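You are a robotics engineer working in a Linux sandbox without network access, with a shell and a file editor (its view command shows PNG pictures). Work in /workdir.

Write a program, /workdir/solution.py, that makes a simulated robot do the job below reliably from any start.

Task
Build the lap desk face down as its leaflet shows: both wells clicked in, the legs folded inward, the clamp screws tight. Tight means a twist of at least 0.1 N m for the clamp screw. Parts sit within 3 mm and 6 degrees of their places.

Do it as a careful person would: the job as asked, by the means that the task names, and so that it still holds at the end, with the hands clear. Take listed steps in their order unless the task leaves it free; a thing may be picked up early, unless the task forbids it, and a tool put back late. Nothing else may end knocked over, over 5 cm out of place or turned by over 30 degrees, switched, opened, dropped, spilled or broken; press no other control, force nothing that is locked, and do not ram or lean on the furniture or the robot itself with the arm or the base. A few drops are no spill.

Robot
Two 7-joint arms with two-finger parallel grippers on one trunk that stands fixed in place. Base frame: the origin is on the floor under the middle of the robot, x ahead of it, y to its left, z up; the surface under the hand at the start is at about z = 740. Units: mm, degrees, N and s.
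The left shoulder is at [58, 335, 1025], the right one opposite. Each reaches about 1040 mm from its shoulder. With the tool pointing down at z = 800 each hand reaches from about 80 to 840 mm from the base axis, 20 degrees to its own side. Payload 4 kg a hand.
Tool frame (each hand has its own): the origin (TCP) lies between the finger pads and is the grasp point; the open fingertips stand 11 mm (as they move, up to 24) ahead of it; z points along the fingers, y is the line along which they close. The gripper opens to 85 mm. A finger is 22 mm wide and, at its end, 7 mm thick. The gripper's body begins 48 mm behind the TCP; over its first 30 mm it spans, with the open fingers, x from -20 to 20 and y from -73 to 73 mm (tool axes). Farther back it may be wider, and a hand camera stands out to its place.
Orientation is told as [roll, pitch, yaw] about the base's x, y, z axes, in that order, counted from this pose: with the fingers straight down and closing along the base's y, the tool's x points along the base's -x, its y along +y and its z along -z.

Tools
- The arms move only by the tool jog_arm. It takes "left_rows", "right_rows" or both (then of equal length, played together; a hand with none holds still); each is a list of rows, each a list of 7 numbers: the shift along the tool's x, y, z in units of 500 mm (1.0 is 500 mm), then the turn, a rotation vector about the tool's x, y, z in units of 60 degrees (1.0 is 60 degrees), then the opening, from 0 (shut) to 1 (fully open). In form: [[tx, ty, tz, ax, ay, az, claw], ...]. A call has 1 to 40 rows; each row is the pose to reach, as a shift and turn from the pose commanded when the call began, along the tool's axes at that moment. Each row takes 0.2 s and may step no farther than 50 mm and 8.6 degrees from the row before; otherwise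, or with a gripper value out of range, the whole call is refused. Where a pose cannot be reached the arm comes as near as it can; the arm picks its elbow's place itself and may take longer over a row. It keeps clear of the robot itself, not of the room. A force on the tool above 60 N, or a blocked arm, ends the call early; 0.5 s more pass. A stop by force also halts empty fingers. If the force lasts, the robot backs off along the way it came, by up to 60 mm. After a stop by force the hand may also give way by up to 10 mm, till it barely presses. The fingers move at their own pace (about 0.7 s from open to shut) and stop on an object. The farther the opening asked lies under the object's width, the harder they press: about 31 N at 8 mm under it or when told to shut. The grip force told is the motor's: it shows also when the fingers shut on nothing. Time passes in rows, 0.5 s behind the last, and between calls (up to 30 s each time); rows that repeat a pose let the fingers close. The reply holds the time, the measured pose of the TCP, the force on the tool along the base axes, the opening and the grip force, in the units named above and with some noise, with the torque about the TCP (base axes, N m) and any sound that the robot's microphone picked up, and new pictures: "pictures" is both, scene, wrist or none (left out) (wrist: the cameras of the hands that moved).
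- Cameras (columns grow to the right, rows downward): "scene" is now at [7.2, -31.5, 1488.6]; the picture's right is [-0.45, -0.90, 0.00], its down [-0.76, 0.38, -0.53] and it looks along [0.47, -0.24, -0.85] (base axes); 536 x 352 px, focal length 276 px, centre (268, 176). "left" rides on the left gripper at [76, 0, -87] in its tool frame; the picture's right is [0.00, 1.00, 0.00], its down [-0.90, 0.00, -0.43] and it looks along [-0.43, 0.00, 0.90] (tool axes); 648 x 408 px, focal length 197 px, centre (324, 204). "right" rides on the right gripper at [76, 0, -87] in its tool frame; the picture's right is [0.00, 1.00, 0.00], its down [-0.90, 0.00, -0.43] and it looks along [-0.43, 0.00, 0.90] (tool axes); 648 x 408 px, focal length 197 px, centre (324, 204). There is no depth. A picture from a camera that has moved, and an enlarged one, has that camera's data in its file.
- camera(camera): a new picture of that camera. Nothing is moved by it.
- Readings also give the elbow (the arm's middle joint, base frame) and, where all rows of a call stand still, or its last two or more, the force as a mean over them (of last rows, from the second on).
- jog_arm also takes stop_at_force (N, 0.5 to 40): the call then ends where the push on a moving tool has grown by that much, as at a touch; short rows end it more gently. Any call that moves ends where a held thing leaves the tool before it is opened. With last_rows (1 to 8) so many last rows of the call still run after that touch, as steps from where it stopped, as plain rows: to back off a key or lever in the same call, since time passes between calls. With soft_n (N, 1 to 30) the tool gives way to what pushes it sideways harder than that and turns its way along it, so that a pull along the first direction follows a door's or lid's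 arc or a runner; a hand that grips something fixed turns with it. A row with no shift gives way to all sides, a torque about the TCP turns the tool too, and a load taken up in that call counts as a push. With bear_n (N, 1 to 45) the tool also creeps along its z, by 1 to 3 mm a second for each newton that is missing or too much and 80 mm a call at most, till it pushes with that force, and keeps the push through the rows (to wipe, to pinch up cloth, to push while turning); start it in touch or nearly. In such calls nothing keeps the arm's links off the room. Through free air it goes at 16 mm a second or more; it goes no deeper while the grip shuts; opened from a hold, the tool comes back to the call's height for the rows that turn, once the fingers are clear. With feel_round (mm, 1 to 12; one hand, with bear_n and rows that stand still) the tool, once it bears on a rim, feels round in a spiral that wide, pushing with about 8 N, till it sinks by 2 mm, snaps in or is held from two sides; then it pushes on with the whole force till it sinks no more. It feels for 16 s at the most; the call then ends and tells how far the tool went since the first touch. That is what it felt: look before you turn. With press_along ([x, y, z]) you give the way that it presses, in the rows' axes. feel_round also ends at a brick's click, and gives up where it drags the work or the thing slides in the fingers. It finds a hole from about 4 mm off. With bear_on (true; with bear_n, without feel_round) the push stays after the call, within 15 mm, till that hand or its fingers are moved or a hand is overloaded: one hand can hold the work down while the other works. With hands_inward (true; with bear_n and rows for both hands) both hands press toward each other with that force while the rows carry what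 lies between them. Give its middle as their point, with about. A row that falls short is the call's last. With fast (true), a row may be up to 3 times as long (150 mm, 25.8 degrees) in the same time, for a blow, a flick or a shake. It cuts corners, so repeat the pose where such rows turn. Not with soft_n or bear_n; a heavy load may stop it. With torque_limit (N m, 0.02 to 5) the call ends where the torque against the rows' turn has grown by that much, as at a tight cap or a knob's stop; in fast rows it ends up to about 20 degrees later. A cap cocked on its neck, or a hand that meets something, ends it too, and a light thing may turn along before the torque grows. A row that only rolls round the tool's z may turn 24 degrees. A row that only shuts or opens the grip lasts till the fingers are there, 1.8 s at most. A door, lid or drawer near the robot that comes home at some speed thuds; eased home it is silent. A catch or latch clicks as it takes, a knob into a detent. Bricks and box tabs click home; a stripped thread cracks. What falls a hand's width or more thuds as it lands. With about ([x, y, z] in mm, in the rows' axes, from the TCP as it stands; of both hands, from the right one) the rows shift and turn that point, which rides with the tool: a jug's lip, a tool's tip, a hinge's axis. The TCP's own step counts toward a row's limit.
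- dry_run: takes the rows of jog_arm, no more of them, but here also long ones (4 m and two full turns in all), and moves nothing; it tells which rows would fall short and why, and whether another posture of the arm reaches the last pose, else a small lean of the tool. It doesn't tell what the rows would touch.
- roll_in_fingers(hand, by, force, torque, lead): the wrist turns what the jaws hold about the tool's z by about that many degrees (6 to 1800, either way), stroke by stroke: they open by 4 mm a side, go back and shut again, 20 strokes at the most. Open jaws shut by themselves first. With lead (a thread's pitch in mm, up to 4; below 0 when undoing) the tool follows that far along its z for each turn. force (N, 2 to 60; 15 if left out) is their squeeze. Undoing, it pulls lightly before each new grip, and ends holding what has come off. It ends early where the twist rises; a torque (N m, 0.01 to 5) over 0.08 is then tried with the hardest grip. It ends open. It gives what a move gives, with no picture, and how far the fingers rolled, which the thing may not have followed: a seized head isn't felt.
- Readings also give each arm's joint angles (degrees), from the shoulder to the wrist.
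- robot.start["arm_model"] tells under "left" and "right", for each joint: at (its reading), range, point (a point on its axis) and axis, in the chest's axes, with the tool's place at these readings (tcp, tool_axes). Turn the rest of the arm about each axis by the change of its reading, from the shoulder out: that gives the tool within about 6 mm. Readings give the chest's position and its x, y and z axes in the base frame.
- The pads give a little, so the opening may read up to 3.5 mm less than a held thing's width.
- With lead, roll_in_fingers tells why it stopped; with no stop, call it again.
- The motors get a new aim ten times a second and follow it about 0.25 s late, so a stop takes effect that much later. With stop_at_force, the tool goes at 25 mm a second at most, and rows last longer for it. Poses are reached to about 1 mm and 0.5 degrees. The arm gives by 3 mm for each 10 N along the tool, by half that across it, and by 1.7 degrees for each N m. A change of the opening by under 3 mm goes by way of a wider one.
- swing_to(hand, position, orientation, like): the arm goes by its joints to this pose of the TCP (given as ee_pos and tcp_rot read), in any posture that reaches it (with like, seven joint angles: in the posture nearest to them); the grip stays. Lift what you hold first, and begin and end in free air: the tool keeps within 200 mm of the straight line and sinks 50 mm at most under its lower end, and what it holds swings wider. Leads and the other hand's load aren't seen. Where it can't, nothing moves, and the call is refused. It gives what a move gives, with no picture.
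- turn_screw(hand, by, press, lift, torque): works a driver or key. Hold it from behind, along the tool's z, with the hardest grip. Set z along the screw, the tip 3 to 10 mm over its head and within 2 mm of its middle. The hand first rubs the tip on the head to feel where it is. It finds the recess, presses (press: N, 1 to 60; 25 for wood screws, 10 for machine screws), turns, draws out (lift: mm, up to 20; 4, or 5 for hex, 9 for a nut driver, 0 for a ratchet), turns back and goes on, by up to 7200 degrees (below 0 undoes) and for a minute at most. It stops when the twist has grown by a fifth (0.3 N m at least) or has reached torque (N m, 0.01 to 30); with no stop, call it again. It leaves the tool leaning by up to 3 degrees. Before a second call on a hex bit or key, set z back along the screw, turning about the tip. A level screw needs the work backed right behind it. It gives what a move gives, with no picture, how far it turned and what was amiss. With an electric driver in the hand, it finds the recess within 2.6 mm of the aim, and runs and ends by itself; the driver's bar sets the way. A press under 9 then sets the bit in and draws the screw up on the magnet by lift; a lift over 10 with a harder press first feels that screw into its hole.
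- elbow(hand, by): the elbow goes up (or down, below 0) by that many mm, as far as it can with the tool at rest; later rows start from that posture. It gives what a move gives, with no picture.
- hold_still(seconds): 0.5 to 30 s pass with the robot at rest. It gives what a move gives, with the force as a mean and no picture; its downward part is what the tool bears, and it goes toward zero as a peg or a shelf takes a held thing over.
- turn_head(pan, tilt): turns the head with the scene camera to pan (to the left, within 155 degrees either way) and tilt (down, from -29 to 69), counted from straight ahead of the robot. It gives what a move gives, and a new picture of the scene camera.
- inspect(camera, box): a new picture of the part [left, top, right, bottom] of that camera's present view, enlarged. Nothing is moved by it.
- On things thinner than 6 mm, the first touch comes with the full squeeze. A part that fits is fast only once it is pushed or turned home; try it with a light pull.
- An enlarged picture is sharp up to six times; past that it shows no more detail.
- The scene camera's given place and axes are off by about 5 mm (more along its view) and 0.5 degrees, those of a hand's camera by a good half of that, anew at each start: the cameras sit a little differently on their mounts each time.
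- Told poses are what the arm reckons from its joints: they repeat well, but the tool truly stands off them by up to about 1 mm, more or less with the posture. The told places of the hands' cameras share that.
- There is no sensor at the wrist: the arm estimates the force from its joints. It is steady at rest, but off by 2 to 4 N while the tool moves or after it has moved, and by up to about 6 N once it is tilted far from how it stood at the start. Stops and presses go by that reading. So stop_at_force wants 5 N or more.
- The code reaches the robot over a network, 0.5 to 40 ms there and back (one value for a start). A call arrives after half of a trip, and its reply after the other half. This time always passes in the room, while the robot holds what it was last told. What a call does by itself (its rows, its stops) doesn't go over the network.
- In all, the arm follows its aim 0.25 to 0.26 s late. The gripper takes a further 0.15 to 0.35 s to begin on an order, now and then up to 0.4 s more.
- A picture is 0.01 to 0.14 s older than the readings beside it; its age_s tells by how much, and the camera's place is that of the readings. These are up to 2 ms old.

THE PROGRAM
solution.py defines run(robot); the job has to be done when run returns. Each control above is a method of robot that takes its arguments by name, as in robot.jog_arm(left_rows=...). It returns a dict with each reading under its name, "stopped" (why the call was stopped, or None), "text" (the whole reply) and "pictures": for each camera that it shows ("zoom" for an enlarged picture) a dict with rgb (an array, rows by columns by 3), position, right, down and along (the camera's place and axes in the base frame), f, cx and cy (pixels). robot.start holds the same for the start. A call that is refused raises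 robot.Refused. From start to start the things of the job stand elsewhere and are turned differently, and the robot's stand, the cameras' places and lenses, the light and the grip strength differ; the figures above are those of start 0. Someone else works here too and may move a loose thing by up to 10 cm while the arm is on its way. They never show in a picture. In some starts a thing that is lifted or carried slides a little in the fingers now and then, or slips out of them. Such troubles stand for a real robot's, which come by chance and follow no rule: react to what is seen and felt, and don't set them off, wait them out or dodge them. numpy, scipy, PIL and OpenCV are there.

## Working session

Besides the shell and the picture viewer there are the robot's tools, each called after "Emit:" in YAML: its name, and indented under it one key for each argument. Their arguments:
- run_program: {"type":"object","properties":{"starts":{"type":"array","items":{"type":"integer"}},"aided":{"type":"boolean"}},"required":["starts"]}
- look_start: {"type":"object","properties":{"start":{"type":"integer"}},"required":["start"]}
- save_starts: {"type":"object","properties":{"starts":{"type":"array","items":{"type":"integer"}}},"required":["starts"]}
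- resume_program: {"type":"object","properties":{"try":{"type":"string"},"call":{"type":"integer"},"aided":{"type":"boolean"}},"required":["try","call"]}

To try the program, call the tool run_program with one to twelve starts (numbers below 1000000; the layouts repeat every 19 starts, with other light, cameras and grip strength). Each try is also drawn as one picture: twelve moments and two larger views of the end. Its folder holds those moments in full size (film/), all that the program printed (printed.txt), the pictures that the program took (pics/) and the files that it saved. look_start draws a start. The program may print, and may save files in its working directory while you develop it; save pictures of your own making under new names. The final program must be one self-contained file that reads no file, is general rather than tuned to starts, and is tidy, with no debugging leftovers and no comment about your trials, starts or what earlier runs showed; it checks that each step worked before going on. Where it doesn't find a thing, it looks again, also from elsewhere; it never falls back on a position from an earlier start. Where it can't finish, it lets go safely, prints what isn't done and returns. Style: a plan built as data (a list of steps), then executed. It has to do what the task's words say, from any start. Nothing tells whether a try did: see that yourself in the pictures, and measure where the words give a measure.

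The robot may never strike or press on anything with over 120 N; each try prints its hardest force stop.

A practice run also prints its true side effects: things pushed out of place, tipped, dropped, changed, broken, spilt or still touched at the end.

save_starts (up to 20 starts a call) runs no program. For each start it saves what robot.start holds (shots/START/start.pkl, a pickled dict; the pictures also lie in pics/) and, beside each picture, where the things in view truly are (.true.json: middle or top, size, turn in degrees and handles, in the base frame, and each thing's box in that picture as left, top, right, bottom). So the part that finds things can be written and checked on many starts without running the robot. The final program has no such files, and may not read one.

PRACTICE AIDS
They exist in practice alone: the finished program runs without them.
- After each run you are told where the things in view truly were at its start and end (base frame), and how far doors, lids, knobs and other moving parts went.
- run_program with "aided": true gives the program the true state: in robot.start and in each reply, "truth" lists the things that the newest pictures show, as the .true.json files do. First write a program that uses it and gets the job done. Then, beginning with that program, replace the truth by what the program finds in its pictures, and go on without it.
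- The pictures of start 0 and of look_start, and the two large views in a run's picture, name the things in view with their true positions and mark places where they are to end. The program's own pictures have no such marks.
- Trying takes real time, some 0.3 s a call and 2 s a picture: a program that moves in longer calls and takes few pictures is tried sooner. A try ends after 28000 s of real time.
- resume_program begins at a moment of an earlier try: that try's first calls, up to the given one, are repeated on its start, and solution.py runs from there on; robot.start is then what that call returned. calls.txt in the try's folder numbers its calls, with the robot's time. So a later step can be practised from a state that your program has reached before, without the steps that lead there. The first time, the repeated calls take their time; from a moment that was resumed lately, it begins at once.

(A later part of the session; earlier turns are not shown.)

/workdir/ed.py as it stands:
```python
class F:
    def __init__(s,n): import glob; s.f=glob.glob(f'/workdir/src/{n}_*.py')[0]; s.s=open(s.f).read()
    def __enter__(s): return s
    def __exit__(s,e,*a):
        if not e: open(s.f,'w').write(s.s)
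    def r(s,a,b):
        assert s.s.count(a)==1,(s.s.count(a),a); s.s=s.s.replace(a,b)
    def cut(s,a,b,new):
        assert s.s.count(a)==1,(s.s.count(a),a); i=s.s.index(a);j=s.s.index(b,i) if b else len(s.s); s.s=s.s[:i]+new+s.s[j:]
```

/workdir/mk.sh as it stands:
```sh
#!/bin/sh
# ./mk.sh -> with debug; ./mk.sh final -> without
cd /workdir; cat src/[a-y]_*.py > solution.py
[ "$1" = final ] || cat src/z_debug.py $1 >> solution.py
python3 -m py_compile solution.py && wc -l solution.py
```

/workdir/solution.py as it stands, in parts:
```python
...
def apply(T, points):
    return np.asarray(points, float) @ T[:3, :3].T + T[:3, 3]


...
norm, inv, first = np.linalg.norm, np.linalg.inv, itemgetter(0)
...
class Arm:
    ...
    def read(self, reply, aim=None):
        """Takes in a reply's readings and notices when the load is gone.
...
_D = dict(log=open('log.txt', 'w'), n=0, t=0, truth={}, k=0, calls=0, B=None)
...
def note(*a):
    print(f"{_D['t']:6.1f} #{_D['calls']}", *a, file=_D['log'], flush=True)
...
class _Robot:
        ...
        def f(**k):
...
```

```bash
cd /workdir && cat src/g_steps.py
```

```text
# ---------------------------------------------------------------------------------- steps

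@dataclass(eq=False)
class Seat:
    """Where a part belongs, in the board's frame."""
    name: str
    kind: Kind
    T: np.ndarray
    depth: float        # how far the part goes in
    push: float = 7     # the force at which it counts as stopped
    clicks: bool = False
    pressed: bool = False   # a part has been felt to go home
    outlook: tuple = None   # once a part has been over it: an arm, and a pose to look from


CLAMP_TOP = 30.6
THREAD = 6.2
DETOUR = 29         # the cost of setting a part down and taking it anew
SEARCH = (0, 0), (1.5, 0), (-1.5, 0), (0, 1.2), (0, -1.2), (3, 0), (-3, 0)


class Builder:
    """Carries out the steps and keeps track of where things are."""

    def __init__(self, robot):
        self.robot = robot
        self.sounds = []    # of the wells' catches, each with the pose of the hand at the time
        self.arms = [Arm(robot, name, self.sounds) for name in ("right", "left")]
        self.board = self.survey = None
        self.head_offset = np.eye(4)
        self.filled, self.failed, self.doubted = [], [], []

    def fitted(self):
        return [Thing(seat.kind, self.board @ seat.T) for seat in self.filled]

    def terrain(self, without=None):
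        loose = [thing for thing in self.survey.loose if thing is not without]
        return Terrain(self.survey, self.board, self.fitted() + loose)

    def goals(self, seat, kind):
        """The poses in which a part of this kind fills a seat."""
        return [T @ inv(kind.tumble) for T in seat.kind.alike(self.board @ seat.T)]

    # moving about

    def turning_place(self, arm, T):
        """The upright pose nearest to T at which the hand and its load can turn freely."""
        wall, back = (self.survey.wall, self.survey.back) if self.survey else (-490, 660)
        room = 125
        if arm.load:
            room = max(room, norm(apply(arm.load.T, arm.load.kind.points), axis=1).max() + 12)
        spot = np.array([min(T[0, 3], back - room + 20), max(T[1, 3], wall + room)])
        out = spot - arm.shoulder[:2]
        spot = arm.shoulder[:2] + out * np.clip(norm(out), 260, 680) / norm(out)
        outward = np.degrees(np.arctan2(out[1], out[0]))
        roll = arm.posture(T)[6]
        roll += wrap(outward + 180 - heading(T) - roll)
        return pose(*spot, T[2, 3], yaw=outward + 180 - np.clip(roll, -162, 162)) @ DOWN

    def rise(self, arm):
        """Lifts the fingers and their load above all that stands on the table."""
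        points = hand_points(round(arm.gap))
        if arm.load:
            points = np.vstack([points, apply(arm.load.T, arm.load.kind.points)])
        dip = min(80, 0.02 * arm.reading("joint angles")[2] ** 2)   # of a swing to elbow-up
        lacking = TABLE + HOVER + dip - apply(arm.T, points)[:, 2].min()
        if lacking > 2:
            arm.line(shifted(arm.aim, z=lacking), 10)

    def travel(self, arm, goal, swing=False):
        self.rise(arm)
        distance, angle = apart(arm.T, goal)
        if swing or distance > 40 or angle > 20:
            leave, arrive = self.turning_place(arm, arm.aim), self.turning_place(arm, goal)
            if max(apart(arm.T, leave)) > 3:
                arm.move(leave)
                self.rise(arm)
            arm.swing(arrive)
        arm.move(goal)

    def park(self, arm):
        if apart(arm.T, arm.home)[0] > 20:
            self.travel(arm, arm.home)

    def use(self, arm):
        """Makes this arm the one that works over the table."""
        if arm is not self.arm:
            self.park(self.arm)
            self.arm = arm
        if not arm.calibrated:
            self.calibrate_hand(arm)

    def stand_over(self, seat, level, gap):
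        """Brings a hand upright over a seat; gives the pose with its fingertips at a level."""
        spot = self.board @ pose(*seat.T[:2, 3], level + fingertips(gap))
        options = [(arm.strain(T) + (arm is not self.arm) + abs(arm.posture(T)[6] + 60) / 200,
                    arm, T) for arm in self.arms
                   for T in (spot @ pose(yaw=yaw) @ DOWN for yaw in (90, -90))
                   if arm.strain(T) < np.inf and arm.posture(T)[6] < 45]
        if not options:
            raise Trouble(f"{seat.name} is out of reach")
        _, arm, hand = min(options, key=first)
        self.use(arm)
        arm.open_to(gap)
        self.travel(arm, shifted(hand, z=25), swing=True)
        return hand

    # looking

    def calibrate_hand(self, arm):
        """Finds where the hand's camera truly sits, from three views of the board."""
        x, y = self.board[:2, 3]
        outward = np.degrees(np.arctan2(y - arm.shoulder[1], x - arm.shoulder[0]))
        stations = [pose(x, y, TABLE + 140, yaw=outward - turn) @ DOWN for turn in (70, 180, 290)]
        views = []
        for T in stations:
            self.travel(arm, T)
            arm.open_to(85)
            views.append(arm.look_around((x, y, TABLE + 12), 230, 1.0))
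        board, offset, score = calibrate(views, self.board, (20, 20, 0.01, 3, 0.1, 0.1),
                                         self.fitted())
        if score < 0.6:
            raise Trouble(f"the {arm.name} camera does not make out the board")
        self.board, arm.mount, arm.calibrated = board, arm.mount @ offset, True

    def look_over_table(self, thoroughly):
        """Finds the board and the loose parts with the head; thoroughly, also with the hands."""
        for arm in sorted(self.arms, key=lambda arm: arm is not self.arm):
            self.park(arm)
        arm, load = self.arm, self.arm.load
        lens = self.robot.turn_head(pan=0, tilt=58)["pictures"]["scene"]
        head = camera_pose(lens)
        pictures = photograph(self.robot, "scene", lens, head)
        views = [overview(pictures, head @ self.head_offset)]
        board = find_board(views[0])
        if self.survey and apart(board, self.board)[1] > 90:
            board = board @ pose(yaw=180)
        self.board = board
        if not self.survey or thoroughly and not load:
            self.calibrate_hand(arm)
            _, offset, _ = calibrate(views, self.board, (0.3, 0.3, 0.01, 0.1), self.fitted())
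            self.head_offset = self.head_offset @ offset
            views = [overview(pictures, head @ self.head_offset)]
        if thoroughly and not load:
            views += map(self.look_from_hand, sorted(self.arms, key=lambda other: other is not arm))
        held = [Thing(load.kind, arm.T @ load.T)] if load else []
        self.survey = Survey(views, self.board, self.fitted() + held, self.doubted, self.survey)

    def look_from_hand(self, arm):
        """An overview from the far side, which shows what is hidden from the head."""
        self.use(arm)
        self.travel(arm, pose(540, 180 * arm.side - 30, TABLE + 340, yaw=180) @ DOWN)
        arm.open_to(85)
        camera = arm.T @ arm.mount
        view = overview(photograph(self.robot, arm.name, arm.lens, camera), camera)
        view.hide(fingers(arm.gap), arm.T, 10)
        return view

    def see_board(self, spot, others=()):
        """Measures the board anew round a spot."""
        arm = self.arm
        eye = (arm.T @ arm.mount)[:3, 3]
        view = arm.look_around((*(eye[:2] + spot[:2]) / 2, TABLE + 12), 140, 1.4)
        level = pose(*self.board[:2, 3], TABLE, yaw=heading(self.board))
        guesses = [level @ pose(yaw=yaw) for yaw in (-2, 0, 2)]
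        T, score = refine([view], BOARD, guesses, 15, (4, 4, 0.6, 2, 0.1, 0.1),
                          hidden=self.fitted() + list(others))
        if score < 0.45:
            raise Trouble("the board is not where it was")
        self.board = T

    def see_loose(self, thing):
        """Measures a loose part from close by; tells whether it lies much as was thought."""
        view = self.arm.look_at(apply(thing.T, thing.kind.points), 19)
        pivot, found = pose(*thing.kind.middle(thing.T)), []
        twins = [other for other in self.fitted() if other.kind is thing.kind.part]
        for way in thing.kind.part.ways:
            steps = 0 if not way.period else 2 if way is way.part else 22
            guesses = [about(pivot, pose(yaw=step * 100 / way.radius), thing.T)
                       for step in range(-steps, steps + 1)]
            T, score = refine([view], way, guesses, 14, (3, 3, 0.3, 4 * bool(steps), 0, 0),
                              hidden=twins)
            found.append((score, way, T))
        score, way, T = max(found, key=first)
        if score < way.least:
            self.doubted.append(thing)
            raise Trouble(f"the {way.name} is not where it was")
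        as_thought = way is thing.kind and apart(T, thing.T)[1] < 12
        thing.kind, thing.T, thing.sureness = way, T, 1.0
        return as_thought

    def see_load(self):
        """Measures how the part sits in the fingers; tells whether it was made out."""
        arm, kind = self.arm, self.arm.load.kind
        before, pads = arm.T @ arm.load.T, arm.T @ pose(z=fingertips(arm.load.width) - 3)
        span = 6 + 0.45 * kind.radius
        view = arm.look_at(apply(before, kind.points), span + 3)
        sags, play = [pose(z=z) for z in (0, 1.5, 3, 5, 7, 9, 11)], 0
        if kind is LEG:
            sags, play = [pose(roll=k * np.sign(arm.load.T[1, 3])) for k in range(0, 14, 2)], 1.5
        guesses = [about(pads, sag, before) for sag in sags]
        T, score = refine([view], kind, guesses, 0.7 + play, (0.2 + play, 0.5, 1, 1, 0, play), pads)
        if score < 0.9:
            guesses = [about(pads, pose(pitch=pitch), guess) for guess in guesses[::2]
                       for pitch in (0, -4, 4, -9, 9, -15, 15, -23, 23)]
            rival = refine([view], kind, guesses, span, (3, 0.5, 3, 1, 8, play), pads)
            other, score = clearer((T, score), rival)
            if view.across(apply(T, kind.points), apply(other, kind.points)) > 1.8:
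                T = other
        if score < kind.least:
            return False
        droop = turn_between(pads, T @ inv(before) @ pads)[0]     # levels out as the part lands
        arm.load.T = inv(arm.T) @ about(pads, pose(roll=-droop), T)
        return True

    # taking and fitting parts

    def best_grasp(self, thing, seat):
        """How a loose part is best taken for a seat: (cost, arm, grasp)."""
        terrain = self.terrain(without=thing)
        options = []
        for grasp, arm in itertools.product(grasps(thing), self.arms):
            T = thing.T @ grasp.T
            cost = grasp.cost + effort(arm, terrain, T, grasp.opening)
            if cost < np.inf:
                cost += 2 * (arm is not self.arm) + 3 * (not arm.calibrated)
                cost += 25 * sum(apart(T, B)[0] < 12 and abs(T[:3, 1] @ B[:3, 1]) > 0.85
                                 for B in self.failed)
                options.append((cost + abs(arm.posture(T)[6]) / 200, arm, grasp))
        best = np.inf, None, None
        for cost, arm, grasp in sorted(options, key=first):
            if cost < best[0]:
                load = Load(thing.kind, inv(grasp.T), grasp.width, thing.T)
                cost += min(DETOUR, best_goal(arm, terrain, load, self.goals(seat, thing.kind))[0])
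                best = min(best, (cost, arm, grasp), key=first)
        return best

    def choose(self, seat):
        """The arm, the loose part and the grasp that serve a seat best."""
        options = []
        for thing in self.survey.loose:
            if thing.kind.part is seat.kind:
                cost, arm, grasp = self.best_grasp(thing, seat)
                in_the_seat = apart(thing.T, self.board @ seat.T)[0] < seat.kind.radius + 10
                cost += 200 * (max(0, 0.4 - thing.sureness) - in_the_seat) - thing.T[1, 3] / 40
                options.append((cost, arm, thing, grasp))
        cost, *choice = min(options, key=first, default=[np.inf])
        if cost == np.inf:
            raise Trouble(f"no {seat.kind.name} is in sight and within reach")
        return choice

    def pick(self, arm, thing, grasp):
        """Takes a loose part, unless it proves to lie otherwise; a grasp that fails is noted."""
        self.use(arm)
        self.failed.append(thing.T @ grasp.T)
        self.travel(arm, shifted(thing.T @ grasp.T, z=HOVER))
        arm.open_to(max(grasp.opening, 24))
        if self.see_loose(thing):
            self.grip(thing, grasp)
        self.failed.pop()
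        if arm.load:
            arm.line(shifted(arm.aim, z=HOVER + 12 * (thing.kind is LEG)), 10)

    def grip(self, thing, grasp):
        arm, goal = self.arm, thing.T @ grasp.T
        arm.open_to(grasp.opening)
        arm.line(shifted(goal, z=HOVER - 10), 10)
        if arm.feel(goal, 4) and arm.T[2, 3] > goal[2, 3] + 1.5:
            raise Trouble(f"something is in the way of the {thing.kind.name}")
        arm.open_to(0)
        if abs(arm.gap - grasp.width) > 2.5:
            arm.open_to(grasp.opening)
            raise Trouble(f"the fingers did not get the {thing.kind.name}")
        self.survey.loose.remove(thing)
        arm.load = Load(thing.kind, inv(arm.T) @ thing.T, grasp.width, thing.T)
        arm.load.T[1, 3] = inv(grasp.T)[1, 3]

    def release(self):
        load, self.arm.load = self.arm.load, None
        self.arm.open_to(load.width + 8)

    def free_spot(self, seat):
        """A pose on the table for the part in the fingers, from which it can go to its seat."""
        arm, load, terrain = self.arm, self.arm.load, self.terrain()
        under, around = load.kind.patch(6), load.kind.patch(32)
        spots = [pose(x, y, TABLE, yaw=yaw) for x in range(250, 680, 25)
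                 for y in range(-400, 260, 25) for yaw in range(0, 360, 30)]
        spots = [T for T in spots if terrain.bare(apply(T, under))]
        spots.sort(key=lambda T: terrain.cost(apply(T, around)) + norm(T[:2, 3] - (430, 0)) / 20)
        options = []
        for spot in [load.origin] + spots:
            cost, _ = best_goal(arm, terrain, load, [spot])
            if cost < 20:
                cost += self.best_grasp(Thing(load.kind, spot), seat)[0] if seat else 0
                options.append((cost, spot))
            if len(options) > 60 or len(options) > 11 and min(map(first, options)) < DETOUR:
                break
        return min(options, key=first, default=(0, load.origin))[1]

    def set_down(self, seat=None):
        arm, load, goal = self.arm, self.arm.load, self.free_spot(seat)
        self.travel(arm, shifted(goal @ inv(load.T), z=HOVER + 10))
        if not arm.feel(shifted(goal @ inv(load.T), z=4), 5):
            arm.feel(shifted(goal @ inv(load.T), z=-4), 1, 5)
        self.release()
        self.survey.loose.append(Thing(load.kind, goal))

    def insert(self, seat):
        """Lowers the part in the fingers into its seat; tells whether it went home."""
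        arm, load = self.arm, self.arm.load
        cost, goal = best_goal(arm, self.terrain(), load, self.goals(seat, load.kind))
        if cost >= DETOUR:
            return False
        on_board = inv(self.board) @ goal
        seat.outlook = arm, shifted(goal @ inv(load.T), z=35)
        self.travel(arm, shifted(goal @ inv(load.T), z=HOVER))
        if not self.see_load():
            return False
        self.see_board(goal[:3, 3], [Thing(load.kind, arm.T @ load.T)])
        home = self.board @ on_board @ inv(load.T)
        if effort(arm, self.terrain(), home, load.width + 8) >= DETOUR + 5:
            return False
        arm.line(shifted(home, z=HOVER - 10), 8)
        for x, y in SEARCH:
            aim = shifted(home, *apply(pose(yaw=heading(home)), (x, y, 0)))
            if not arm.feel(shifted(aim, z=seat.depth + 4), 4):
                arm.feel(shifted(aim, z=-5), 1.5, seat.push)
            if arm.T[2, 3] < home[2, 3] + 3.5:
                return True
            arm.line(shifted(arm.aim, z=10), 5)
        return False

    def clicked(self, seat):
        """Whether the last sound from a well's half of the board was that of its catch taking."""
        sounds = [sound for sound, T in self.sounds
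                  if (inv(self.board) @ T)[0, 3] * seat.T[0, 3] > 0]
        return sounds[-1:] == ["snap"]

    def press(self, seat):
        """Presses on a well that has not clicked or has popped again; tells whether it holds."""
        for force in (10, 25):
            if not self.clicked(seat):
                hand = self.stand_over(seat, seat.T[2, 3] + seat.kind.height, 0)
                self.arm.feel(shifted(hand, z=-12), 1.5, force)
                self.arm.line(shifted(self.arm.aim, z=25), 5)
        return self.clicked(seat)

    def secure(self, seat):
        if not self.press(seat):
            raise Trouble(f"the {seat.name} does not click")

    def check_seat(self, seat):
        """Tells by eye whether a part sits in its seat; one that lies askew counts as loose."""
        (arm, above), seat.outlook = seat.outlook, None
        self.use(arm)
        self.travel(arm, above)
        self.see_board(apply(self.board, seat.T[:3, 3]), [Thing(seat.kind, self.board @ seat.T)])
        goal, kind = self.board @ seat.T, SCREW_HEAD if seat.kind is SCREW else seat.kind
        view = arm.look_at(apply(goal, kind.points), 12)
        spread = 1, 1, 0.5, 2 * bool(kind.period), 1, 1
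        T, score = clearer(*(refine([view], kind, [goal], span, spread) for span in (1, 8)))
        if score < kind.least:
            return False
        off = (kind.middle(T) - kind.middle(goal)) @ goal[:3, :3]
        if kind is LEG and seat.pressed:
            off[0] = 0      # the bearings leave no play across the bar
        in_place = norm(off) < 2 and apart(T, goal)[1] < 4
        home = in_place and (not seat.clicks or self.press(seat))
        self.survey.loose = [thing for thing in self.survey.loose if apart(thing.T, T)[0] > 12]
        if not home:
            self.survey.loose.append(Thing(seat.kind, T))
        return home

    def fit(self, seat):
        """Takes a loose part to its seat, by way of a free spot if one grasp cannot do it."""
        for _ in range(15):
            if self.arm.load:
                seat.pressed = any(self.insert(seat) for _ in range(2))
                if seat.pressed:
                    self.release()
                else:
                    seat.outlook = None
                    self.set_down(seat)
            elif not seat.outlook:
                self.pick(*self.choose(seat))
            elif self.check_seat(seat):
                self.filled.append(seat)
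                return
            elif seat.pressed:
                seat.pressed = False
                raise Trouble(f"{seat.name} does not sit right")
        raise Trouble(f"{seat.name} does not go in")

    # tightening

    def see_screw(self, seat, proud):
        """The screw's axis, how far its head stands over the clamp, and how its recess looks."""
        goal = self.board @ seat.T
        self.see_board(goal[:3, 3])
        seated = self.board @ seat.T @ pose(z=-THREAD)
        view = self.arm.look_at(apply(seated @ pose(z=proud), SCREW_HEAD.points), 10)
        T, score = refine([view], SCREW_HEAD, [seated @ pose(z=proud)], 4, (1, 1, 0, 0, 0, 0))
        if score < 0.25:
            raise Trouble(f"the {seat.name} is not to be seen")
        top, axis = (apply(U, (0, 0, SCREW.height)) for U in (T, seated))
        ray = top - view.eye
        on_axis = view.eye + ray * (ray[:2] @ (axis - view.eye)[:2]) / (ray[:2] @ ray[:2])
        grid = np.mgrid[-3.2:3.3:0.2, -3.2:3.3:0.2, 0:1].reshape(3, -1).T
        recess = sample(view.rgb, view.px(top + grid[norm(grid, axis=1) < 3.3])[None])
        return on_axis, on_axis[2] - axis[2], recess[0].mean(axis=1)

    def grip_head(self, seat):
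        self.arm.open_to(0)
        if abs(self.arm.gap - 10.6) > 1.5:
            self.arm.open_to(19)
            raise Trouble(f"the fingers did not get {seat.name}")

    def pull_up(self, seat):
        """Twists a seated head slowly and hard, a weak grip for longer; tells whether it held."""
        arm = self.arm
        self.grip_head(seat)
        spells = int(200 / max(20, arm.reading("finger_force")))
        for _ in range(spells):
            arm.roll(12, 0.31)
        held = arm.gap > 9.6
        arm.open_to(19)
        arm.roll(-12 * spells)
        return held

    def tighten(self, seat):
        """Turns a screw home by its head, stroke by stroke, till it resists the hardest grip."""
        hand, arm = self.stand_over(seat, CLAMP_TOP, 19), self.arm
        axis, proud, _ = self.see_screw(seat, THREAD)
        hand[:2, 3] = axis[:2]
        if arm.feel(shifted(hand, z=4), 4) or not arm.feel(shifted(hand, z=-6), 1, 8):
            raise Trouble(f"the clamp under {seat.name} was not felt")
        hand[2, 3] = arm.T[2, 3] + 0.4
        arm.line(shifted(hand, z=12), 6)
        arm.swing(shifted(hand, z=12))
        arm.line(hand, 4, rest=2)
        before = None
        for _ in range(24):
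            axis, proud, recess = self.see_screw(seat, proud)
            same = before is not None and np.corrcoef(before, recess)[0, 1]
            note(f"proud {proud:.2f} same {same:.3f}", apply(inv(arm.T), axis))
            before = recess
            if norm(axis[:2] - hand[:2, 3]) > 1.3:
                hand[:2, 3] = axis[:2]
                arm.line(hand, 2)
            if same > 0.9 and proud < 1.2 and self.pull_up(seat):
                return
            stroke = 135 if proud > 0.2 else 45
            for _ in range(5 if proud > 2.6 else 3 if proud > 1.6 else 1):
                self.grip_head(seat)
                arm.roll(stroke, stroke / 5.9)
                arm.open_to(19)
                arm.roll(-stroke)
        raise Trouble(f"{seat.name} does not get tight")

    def leave(self):
        """Lets go of anything that is held, if need be on the spot, and takes the hand away."""
        arm, mishaps = self.arm, (Trouble, self.robot.Refused)
        with suppress(*mishaps):
            if arm.load:
                self.set_down()
        with suppress(*mishaps):
            if arm.load:
                arm.feel(shifted(arm.T, z=TABLE - arm.T[2, 3]), 5)
                self.release()
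        with suppress(*mishaps):
            self.park(arm)
```

```bash
cd /workdir && cat src/h_run.py src/z_debug.py
```

```text
# ----------------------------------------------------------------------------------- plan

@dataclass
class Step:
    text: str
    action: callable
    seat: Seat


def plan(board):
    """The leaflet's steps; within each, from the robot's left to its right."""
    corners = sorted(CORNERS, key=lambda c: -apply(board, (140 * c[0], 52 * c[1], 0))[1])
    wells = [Seat("pen well", PEN_WELL, pose(77.7, 0, 2.9), 9, clicks=True),
             Seat("crayon well", CRAYON_WELL, pose(-78, 0, 2.8), 9, clicks=True)]
    legs = [Seat(f"leg {n}", LEG, pose(80 * end, 0, 12, yaw=90 + 90 * end), 18, push=11)
            for n, (end, _) in enumerate(corners[::2], 1)]
    clamps = [Seat(f"clamp {n}", CLAMP, pose(140 * end, 52 * side, 22.5), 8)
              for n, (end, side) in enumerate(corners, 1)]
    screws = [Seat(f"screw {n}", SCREW, pose(152.6 * end, 52 * side, 20.8), 10)
              for n, (end, side) in enumerate(corners, 1)]
    steps = [Step(f"fit {seat.name}", Builder.fit, seat) for seat in wells + legs + clamps]
    for seat in screws:
        steps += [Step(f"put in {seat.name}", Builder.fit, seat),
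                  Step(f"tighten {seat.name}", Builder.tighten, seat)]
    return steps + [Step(f"check {seat.name}", Builder.secure, seat) for seat in wells]


def run(robot):
    builder = Builder(robot)
    steps, failures, lost = None, 0, True
    while steps != [] and failures < 8:
        try:
            if lost:
                builder.look_over_table(thoroughly=failures % 3 == 2)
                steps, lost = steps or plan(builder.board), False
            steps[0].action(builder, steps[0].seat)
            steps, failures = steps[1:], 0
        except (Trouble, robot.Refused) as trouble:
            print(f"{steps[0].text if steps else 'looking'}: {trouble}")
            failures, lost = failures + 1, True
    builder.leave()
    if steps != []:
        print("Not done:", ", ".join(step.text for step in steps) if steps else "all of it")


# ================================================================= development logging only
import pickle, time, traceback, warnings
warnings.simplefilter('ignore')
np.set_printoptions(precision=2, suppress=True, linewidth=200)
_D = dict(log=open('log.txt', 'w'), n=0, t=0, truth={}, k=0, calls=0, B=None)
_NAMES = {'desk board': BOARD, 'pen well': PEN_WELL, 'crayon well': CRAYON_WELL, 'folding leg': LEG, 'leg clamp': CLAMP, 'clamp screw': SCREW}
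def note(*a):
    print(f"{_D['t']:6.1f} #{_D['calls']}", *a, file=_D['log'], flush=True)
def _six(T):
    return np.r_[T[:3, 3], Rotation.from_matrix(T[:3, :3]).as_euler('xyz', degrees=True)[::-1]]
def _near(kind, p):
    c = [t for t in _D['truth'] if _NAMES.get(t['name']) is (SCREW if kind is SCREW_HEAD else kind.part)]
    if not c: return ''
    t = min(c, key=lambda t: norm(np.subtract(t['centre'], p)))
    return f"TRUE {[int(x) for x in t['centre']]} y{t['yaw']:.0f} t{t['tilt']}"
class _Robot:
    def __init__(s, r): s.r, s.start, s.Refused = r, r.start, r.Refused
    def __getattr__(s, name):
        def f(**k):
            try: r = getattr(s.r, name)(**k)
            except s.Refused as e:
                note(name, 'REFUSED', e); raise
            _D['calls'] += 1; _D['t'] = r.get('t', _D['t'])
            if r.get('truth') and r.get('pictures'): _D['truth'] = r['truth']
            if name == 'turn_head': _D['struth'] = r.get('truth') or []
            h = k.get('hand') or ('left' if 'left_rows' in k else 'right' if 'right_rows' in k else None)
            if h:
                rows = k.get(h + '_rows'); g = lambda x: r[f'{h}_{x}']
                known = ('t:', 'left_', 'right_', 'chest', 'head pan', 'right joints allow', 'left joints allow', 'stops so')
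                note('  ', h[0], name[:5], '' if rows is None else f"{len(rows)}x{np.round(np.array(rows[-1]) * ([500] * 3 + [60] * 3 + [85]), 1).tolist()}",
                     {a: b for a, b in k.items() if np.isscalar(b) and a != 'hand'} or '', f"p{g('ee_pos')} r{g('tcp_rot')} F{g('wrist_force')} T{g('torque')[2]} g{g('finger_gap')}/{g('finger_force')} q3,7={g('joint angles')[2]},{g('joint angles')[6]} ey{g('elbow')[1]:.0f}",
                     *[l[:160] for l in r['text'].split('\n') if not l.startswith(known)])
            return r
        return f
def _draw(v, items, size=420):
    im = np.uint8((v.rgb / 255) ** .7 * 255); im[v.seen == 0] = im[v.seen == 0] * .7 + np.array([0, 0, 60])
    k = size / max(im.shape)
    im = cv2.resize(im, None, fx=k, fy=k, interpolation=cv2.INTER_CUBIC if k > 1 else cv2.INTER_AREA)
    for kind, T in items:
        for s in kind.outlines:
            for u in np.round((v.px(apply(T, silhouette(v, s, T)[0])) + .5) * k - .5).astype(int):
                if 0 <= u[0] < im.shape[1] and 0 <= u[1] < im.shape[0]: im[u[1], u[0]] = (0, 255, 255) if kind is CRAYON_WELL else (255, 0, 0)
    return im
_refine = refine
def refine(views, kind, guesses, span, spread, frame=None, hidden=()):
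    T, s = _refine(views, kind, guesses, span, spread, frame, hidden)
    if views[0].eye[2] < 1100:
        _D['n'] += 1
        note(f"SEE {_D['n']:03d} {_D.get('fn')} {kind.name if kind is kind.part else 'LYING'} s{s:.2f} mid{kind.middle(T)} ypr{_six(T)[3:]} d{kind.middle(T) - kind.middle(guesses[0])}", _near(kind, kind.middle(T)))
        im = _draw(views[0], [(kind, T)]); cv2.putText(im, f"{_D['n']} {_D.get('fn')} {s:.2f}", (3, 12), 0, .45, (255, 255, 0))
        cv2.imwrite(f"see{_D['n']:03d}.png", im[..., ::-1])
        if kind is not BOARD or s < .7:
            pickle.dump(dict(fn=_D.get('fn'), views=[dict(rgb=cv2.imencode('.png', np.uint8(v.rgb + .5))[1], seen=cv2.imencode('.png', v.seen)[1], camera=v.camera, eye=v.eye, low=v.low, level=v.level, scale=v.scale) for v in views],
                         kind=kind.name if kind is kind.part else 'lying', guesses=guesses, span=span, spread=spread, frame=frame, hidden=[(t.kind.name, t.T) for t in hidden], T=T, s=s, truth=_D['truth'], tool=_D['B'].arm.T, gap=_D['B'].arm.gap), open(f"see{_D['n']:03d}.pkl", 'wb'))
    return T, s
_Survey = Survey
def Survey(views, *a):
    _D['views'] = views; return _Survey(views, *a)
_photograph = photograph
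def photograph(*a):
    p = _photograph(*a)
    if a[1] == 'scene': _D['pics'] = []
    _D['pics'].append([{**q, 'rgb': cv2.imencode('.png', np.uint8(q['rgb']))[1]} for q in p]); return p
def _wrap(name):
    f = getattr(Builder, name)
    def g(self, *a, **k):
        _D['B'] = self; old = _D.get('fn'); _D['fn'] = name
        if not name.startswith('see'): note('==', name, *[getattr(x, 'name', '') for x in a])
        try: r = f(self, *a, **k)
        except Trouble as e:
            note('!!', name, e); raise
        finally: _D['fn'] = old
        if name == 'choose': note('   chose', r[0].name, _six(r[1].T), _six(r[1].T @ r[2].T @ DOWN), r[2].opening)
        if name == 'pull_up': self.see_screw(a[0], 0)
        if name == 'insert': note('   inserted', r)
        if name == 'see_load': note('   load', _six(self.arm.load.T @ DOWN))
        if name == 'calibrate_hand': note('   cal', _six(a[0].mount), _six(self.board))
        if name == 'look_over_table':
            _D['k'] += 1; S = self.survey
            note('   loose', [(t.kind.name[:5] if t.kind is t.kind.part else 'LYING', *_six(t.T)[:4].round().astype(int).tolist(), round(t.sureness, 2)) for t in S.loose])
            for n, v in zip(('', 'b', 'c'), _D['views']): cv2.imwrite(f"survey{_D['k']}{n}.jpg", _draw(v, [(t.kind, t.T) for t in S.loose], 1092).transpose(1, 0, 2)[::-1, ::-1, ::-1])
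            note('   truth', [(t['name'][-5:], *map(int, t['centre']), t['tilt']) for t in _D['struth'] if t['name'] in _NAMES and not any(apart(pose(*t['centre']), pose(*f.kind.middle(f.T)))[0] < 8 for f in self.fitted())] if _D['k'] > 1 else '')
            pickle.dump(dict(pics=_D['pics'], cams=[v.camera for v in _D.pop('views')], truth=_D['struth'], board=self.board, fitted=[(t.kind.name, t.T) for t in self.fitted()]), open(f"survey{_D['k']}.pkl", 'wb'))
        return r
    setattr(Builder, name, g)
for _n in [n for n in vars(Builder) if not n.startswith('_') and n not in ('fitted', 'terrain', 'goals', 'best_grasp', 'grip_head', 'turning_place', 'rise', 'travel', 'park', 'use', 'release', 'grip') and callable(getattr(Builder, n))]: _wrap(_n)
_run = run
def run(robot):
    t0 = time.time()
    try: _run(_Robot(robot))
    except Exception:
        print(traceback.format_exc()[-700:])
    print(f"sim {_D['t']:.0f} real {time.time() - t0:.0f} cpu {time.process_time():.0f}")
```

```bash
cd /workdir && python3 - <<'E'
from ed import F
with F('g') as f:
    f.r('''            note(f"proud {proud:.2f} same {same:.3f}", apply(inv(arm.T), axis))\n''','')
with F('z') as f:
    f.r('''        if name == 'insert': note''','''        if name == 'see_screw':
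            same = _D.get('recess') is not None and np.corrcoef(_D['recess'], r[2])[0, 1]; _D['recess'] = r[2]
            note(f"proud {r[1]:.2f} same {same:.3f}", apply(inv(self.arm.T), r[0]))
        if name == 'insert': note''')
E
./mk.sh final && python3 -m pyflakes solution.py 2>&1 | head; awk 'length>100' solution.py | wc -l; ls v | tail -20; ls dev
```

```text
1399 solution.py
python3.13: No module named pyflakes
0
a.png
b.png
m.png
sc0.png
sc12.png
sc18.png
sc6.png
e.py
fit.py
inj.py
inj2.py
inj3.py
m0.py
m1.py
par.pkl
raw.py
src_032
src_034
src_037
x1.py
```

```bash
cd /workdir && cat > lint.py <<'E'
import ast, builtins, collections, re
src = open('solution.py').read(); tree = ast.parse(src)
stored, loaded, attrs = set(), collections.Counter(), collections.Counter()
defs = []
for n in ast.walk(tree):
    if isinstance(n, ast.Name):
        if isinstance(n.ctx, ast.Load): loaded[n.id] += 1
        else: stored.add(n.id)
    elif isinstance(n, (ast.FunctionDef, ast.ClassDef)): stored.add(n.name); defs.append(n.name)
    elif isinstance(n, ast.arg): stored.add(n.arg)
    elif isinstance(n, ast.alias): stored.add((n.asname or n.name).split('.')[0])
    elif isinstance(n, ast.ExceptHandler) and n.name: stored.add(n.name)
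    elif isinstance(n, ast.Attribute) and isinstance(n.ctx, ast.Load): attrs[n.attr] += 1
print('undefined', [k for k in loaded if k not in stored and not hasattr(builtins, k)])
print('unused', [k for k in stored if not loaded[k] and not attrs[k]])
for f in ast.walk(tree):
    if isinstance(f, ast.FunctionDef):
        st = {n.id for n in ast.walk(f) if isinstance(n, ast.Name) and isinstance(n.ctx, ast.Store)} | {a.arg for a in ast.walk(f) if isinstance(a, ast.arg)}
        ld = {n.id for n in ast.walk(f) if isinstance(n, ast.Name) and isinstance(n.ctx, ast.Load)}
        u = st - ld - {'_', 'self'}
        if u: print('  local unused', f.name, u)
sa = {n.attr for n in ast.walk(tree) if isinstance(n, ast.Attribute) and isinstance(n.ctx, ast.Store)}
print('attrs never read', [a for a in sa if not attrs[a]])
print('long', [i for i, l in enumerate(src.split('\n'), 1) if len(l) > 100], 'lines', src.count('\n'))
print([l for l in src.split('\n') if re.search(r'truth|open\(|pickle|note\(|imwrite', l)])
E
python3 lint.py
```

```text
undefined []
unused ['__post_init__', '__init__', '_']
attrs never read []
long [] lines 1399
[]
```

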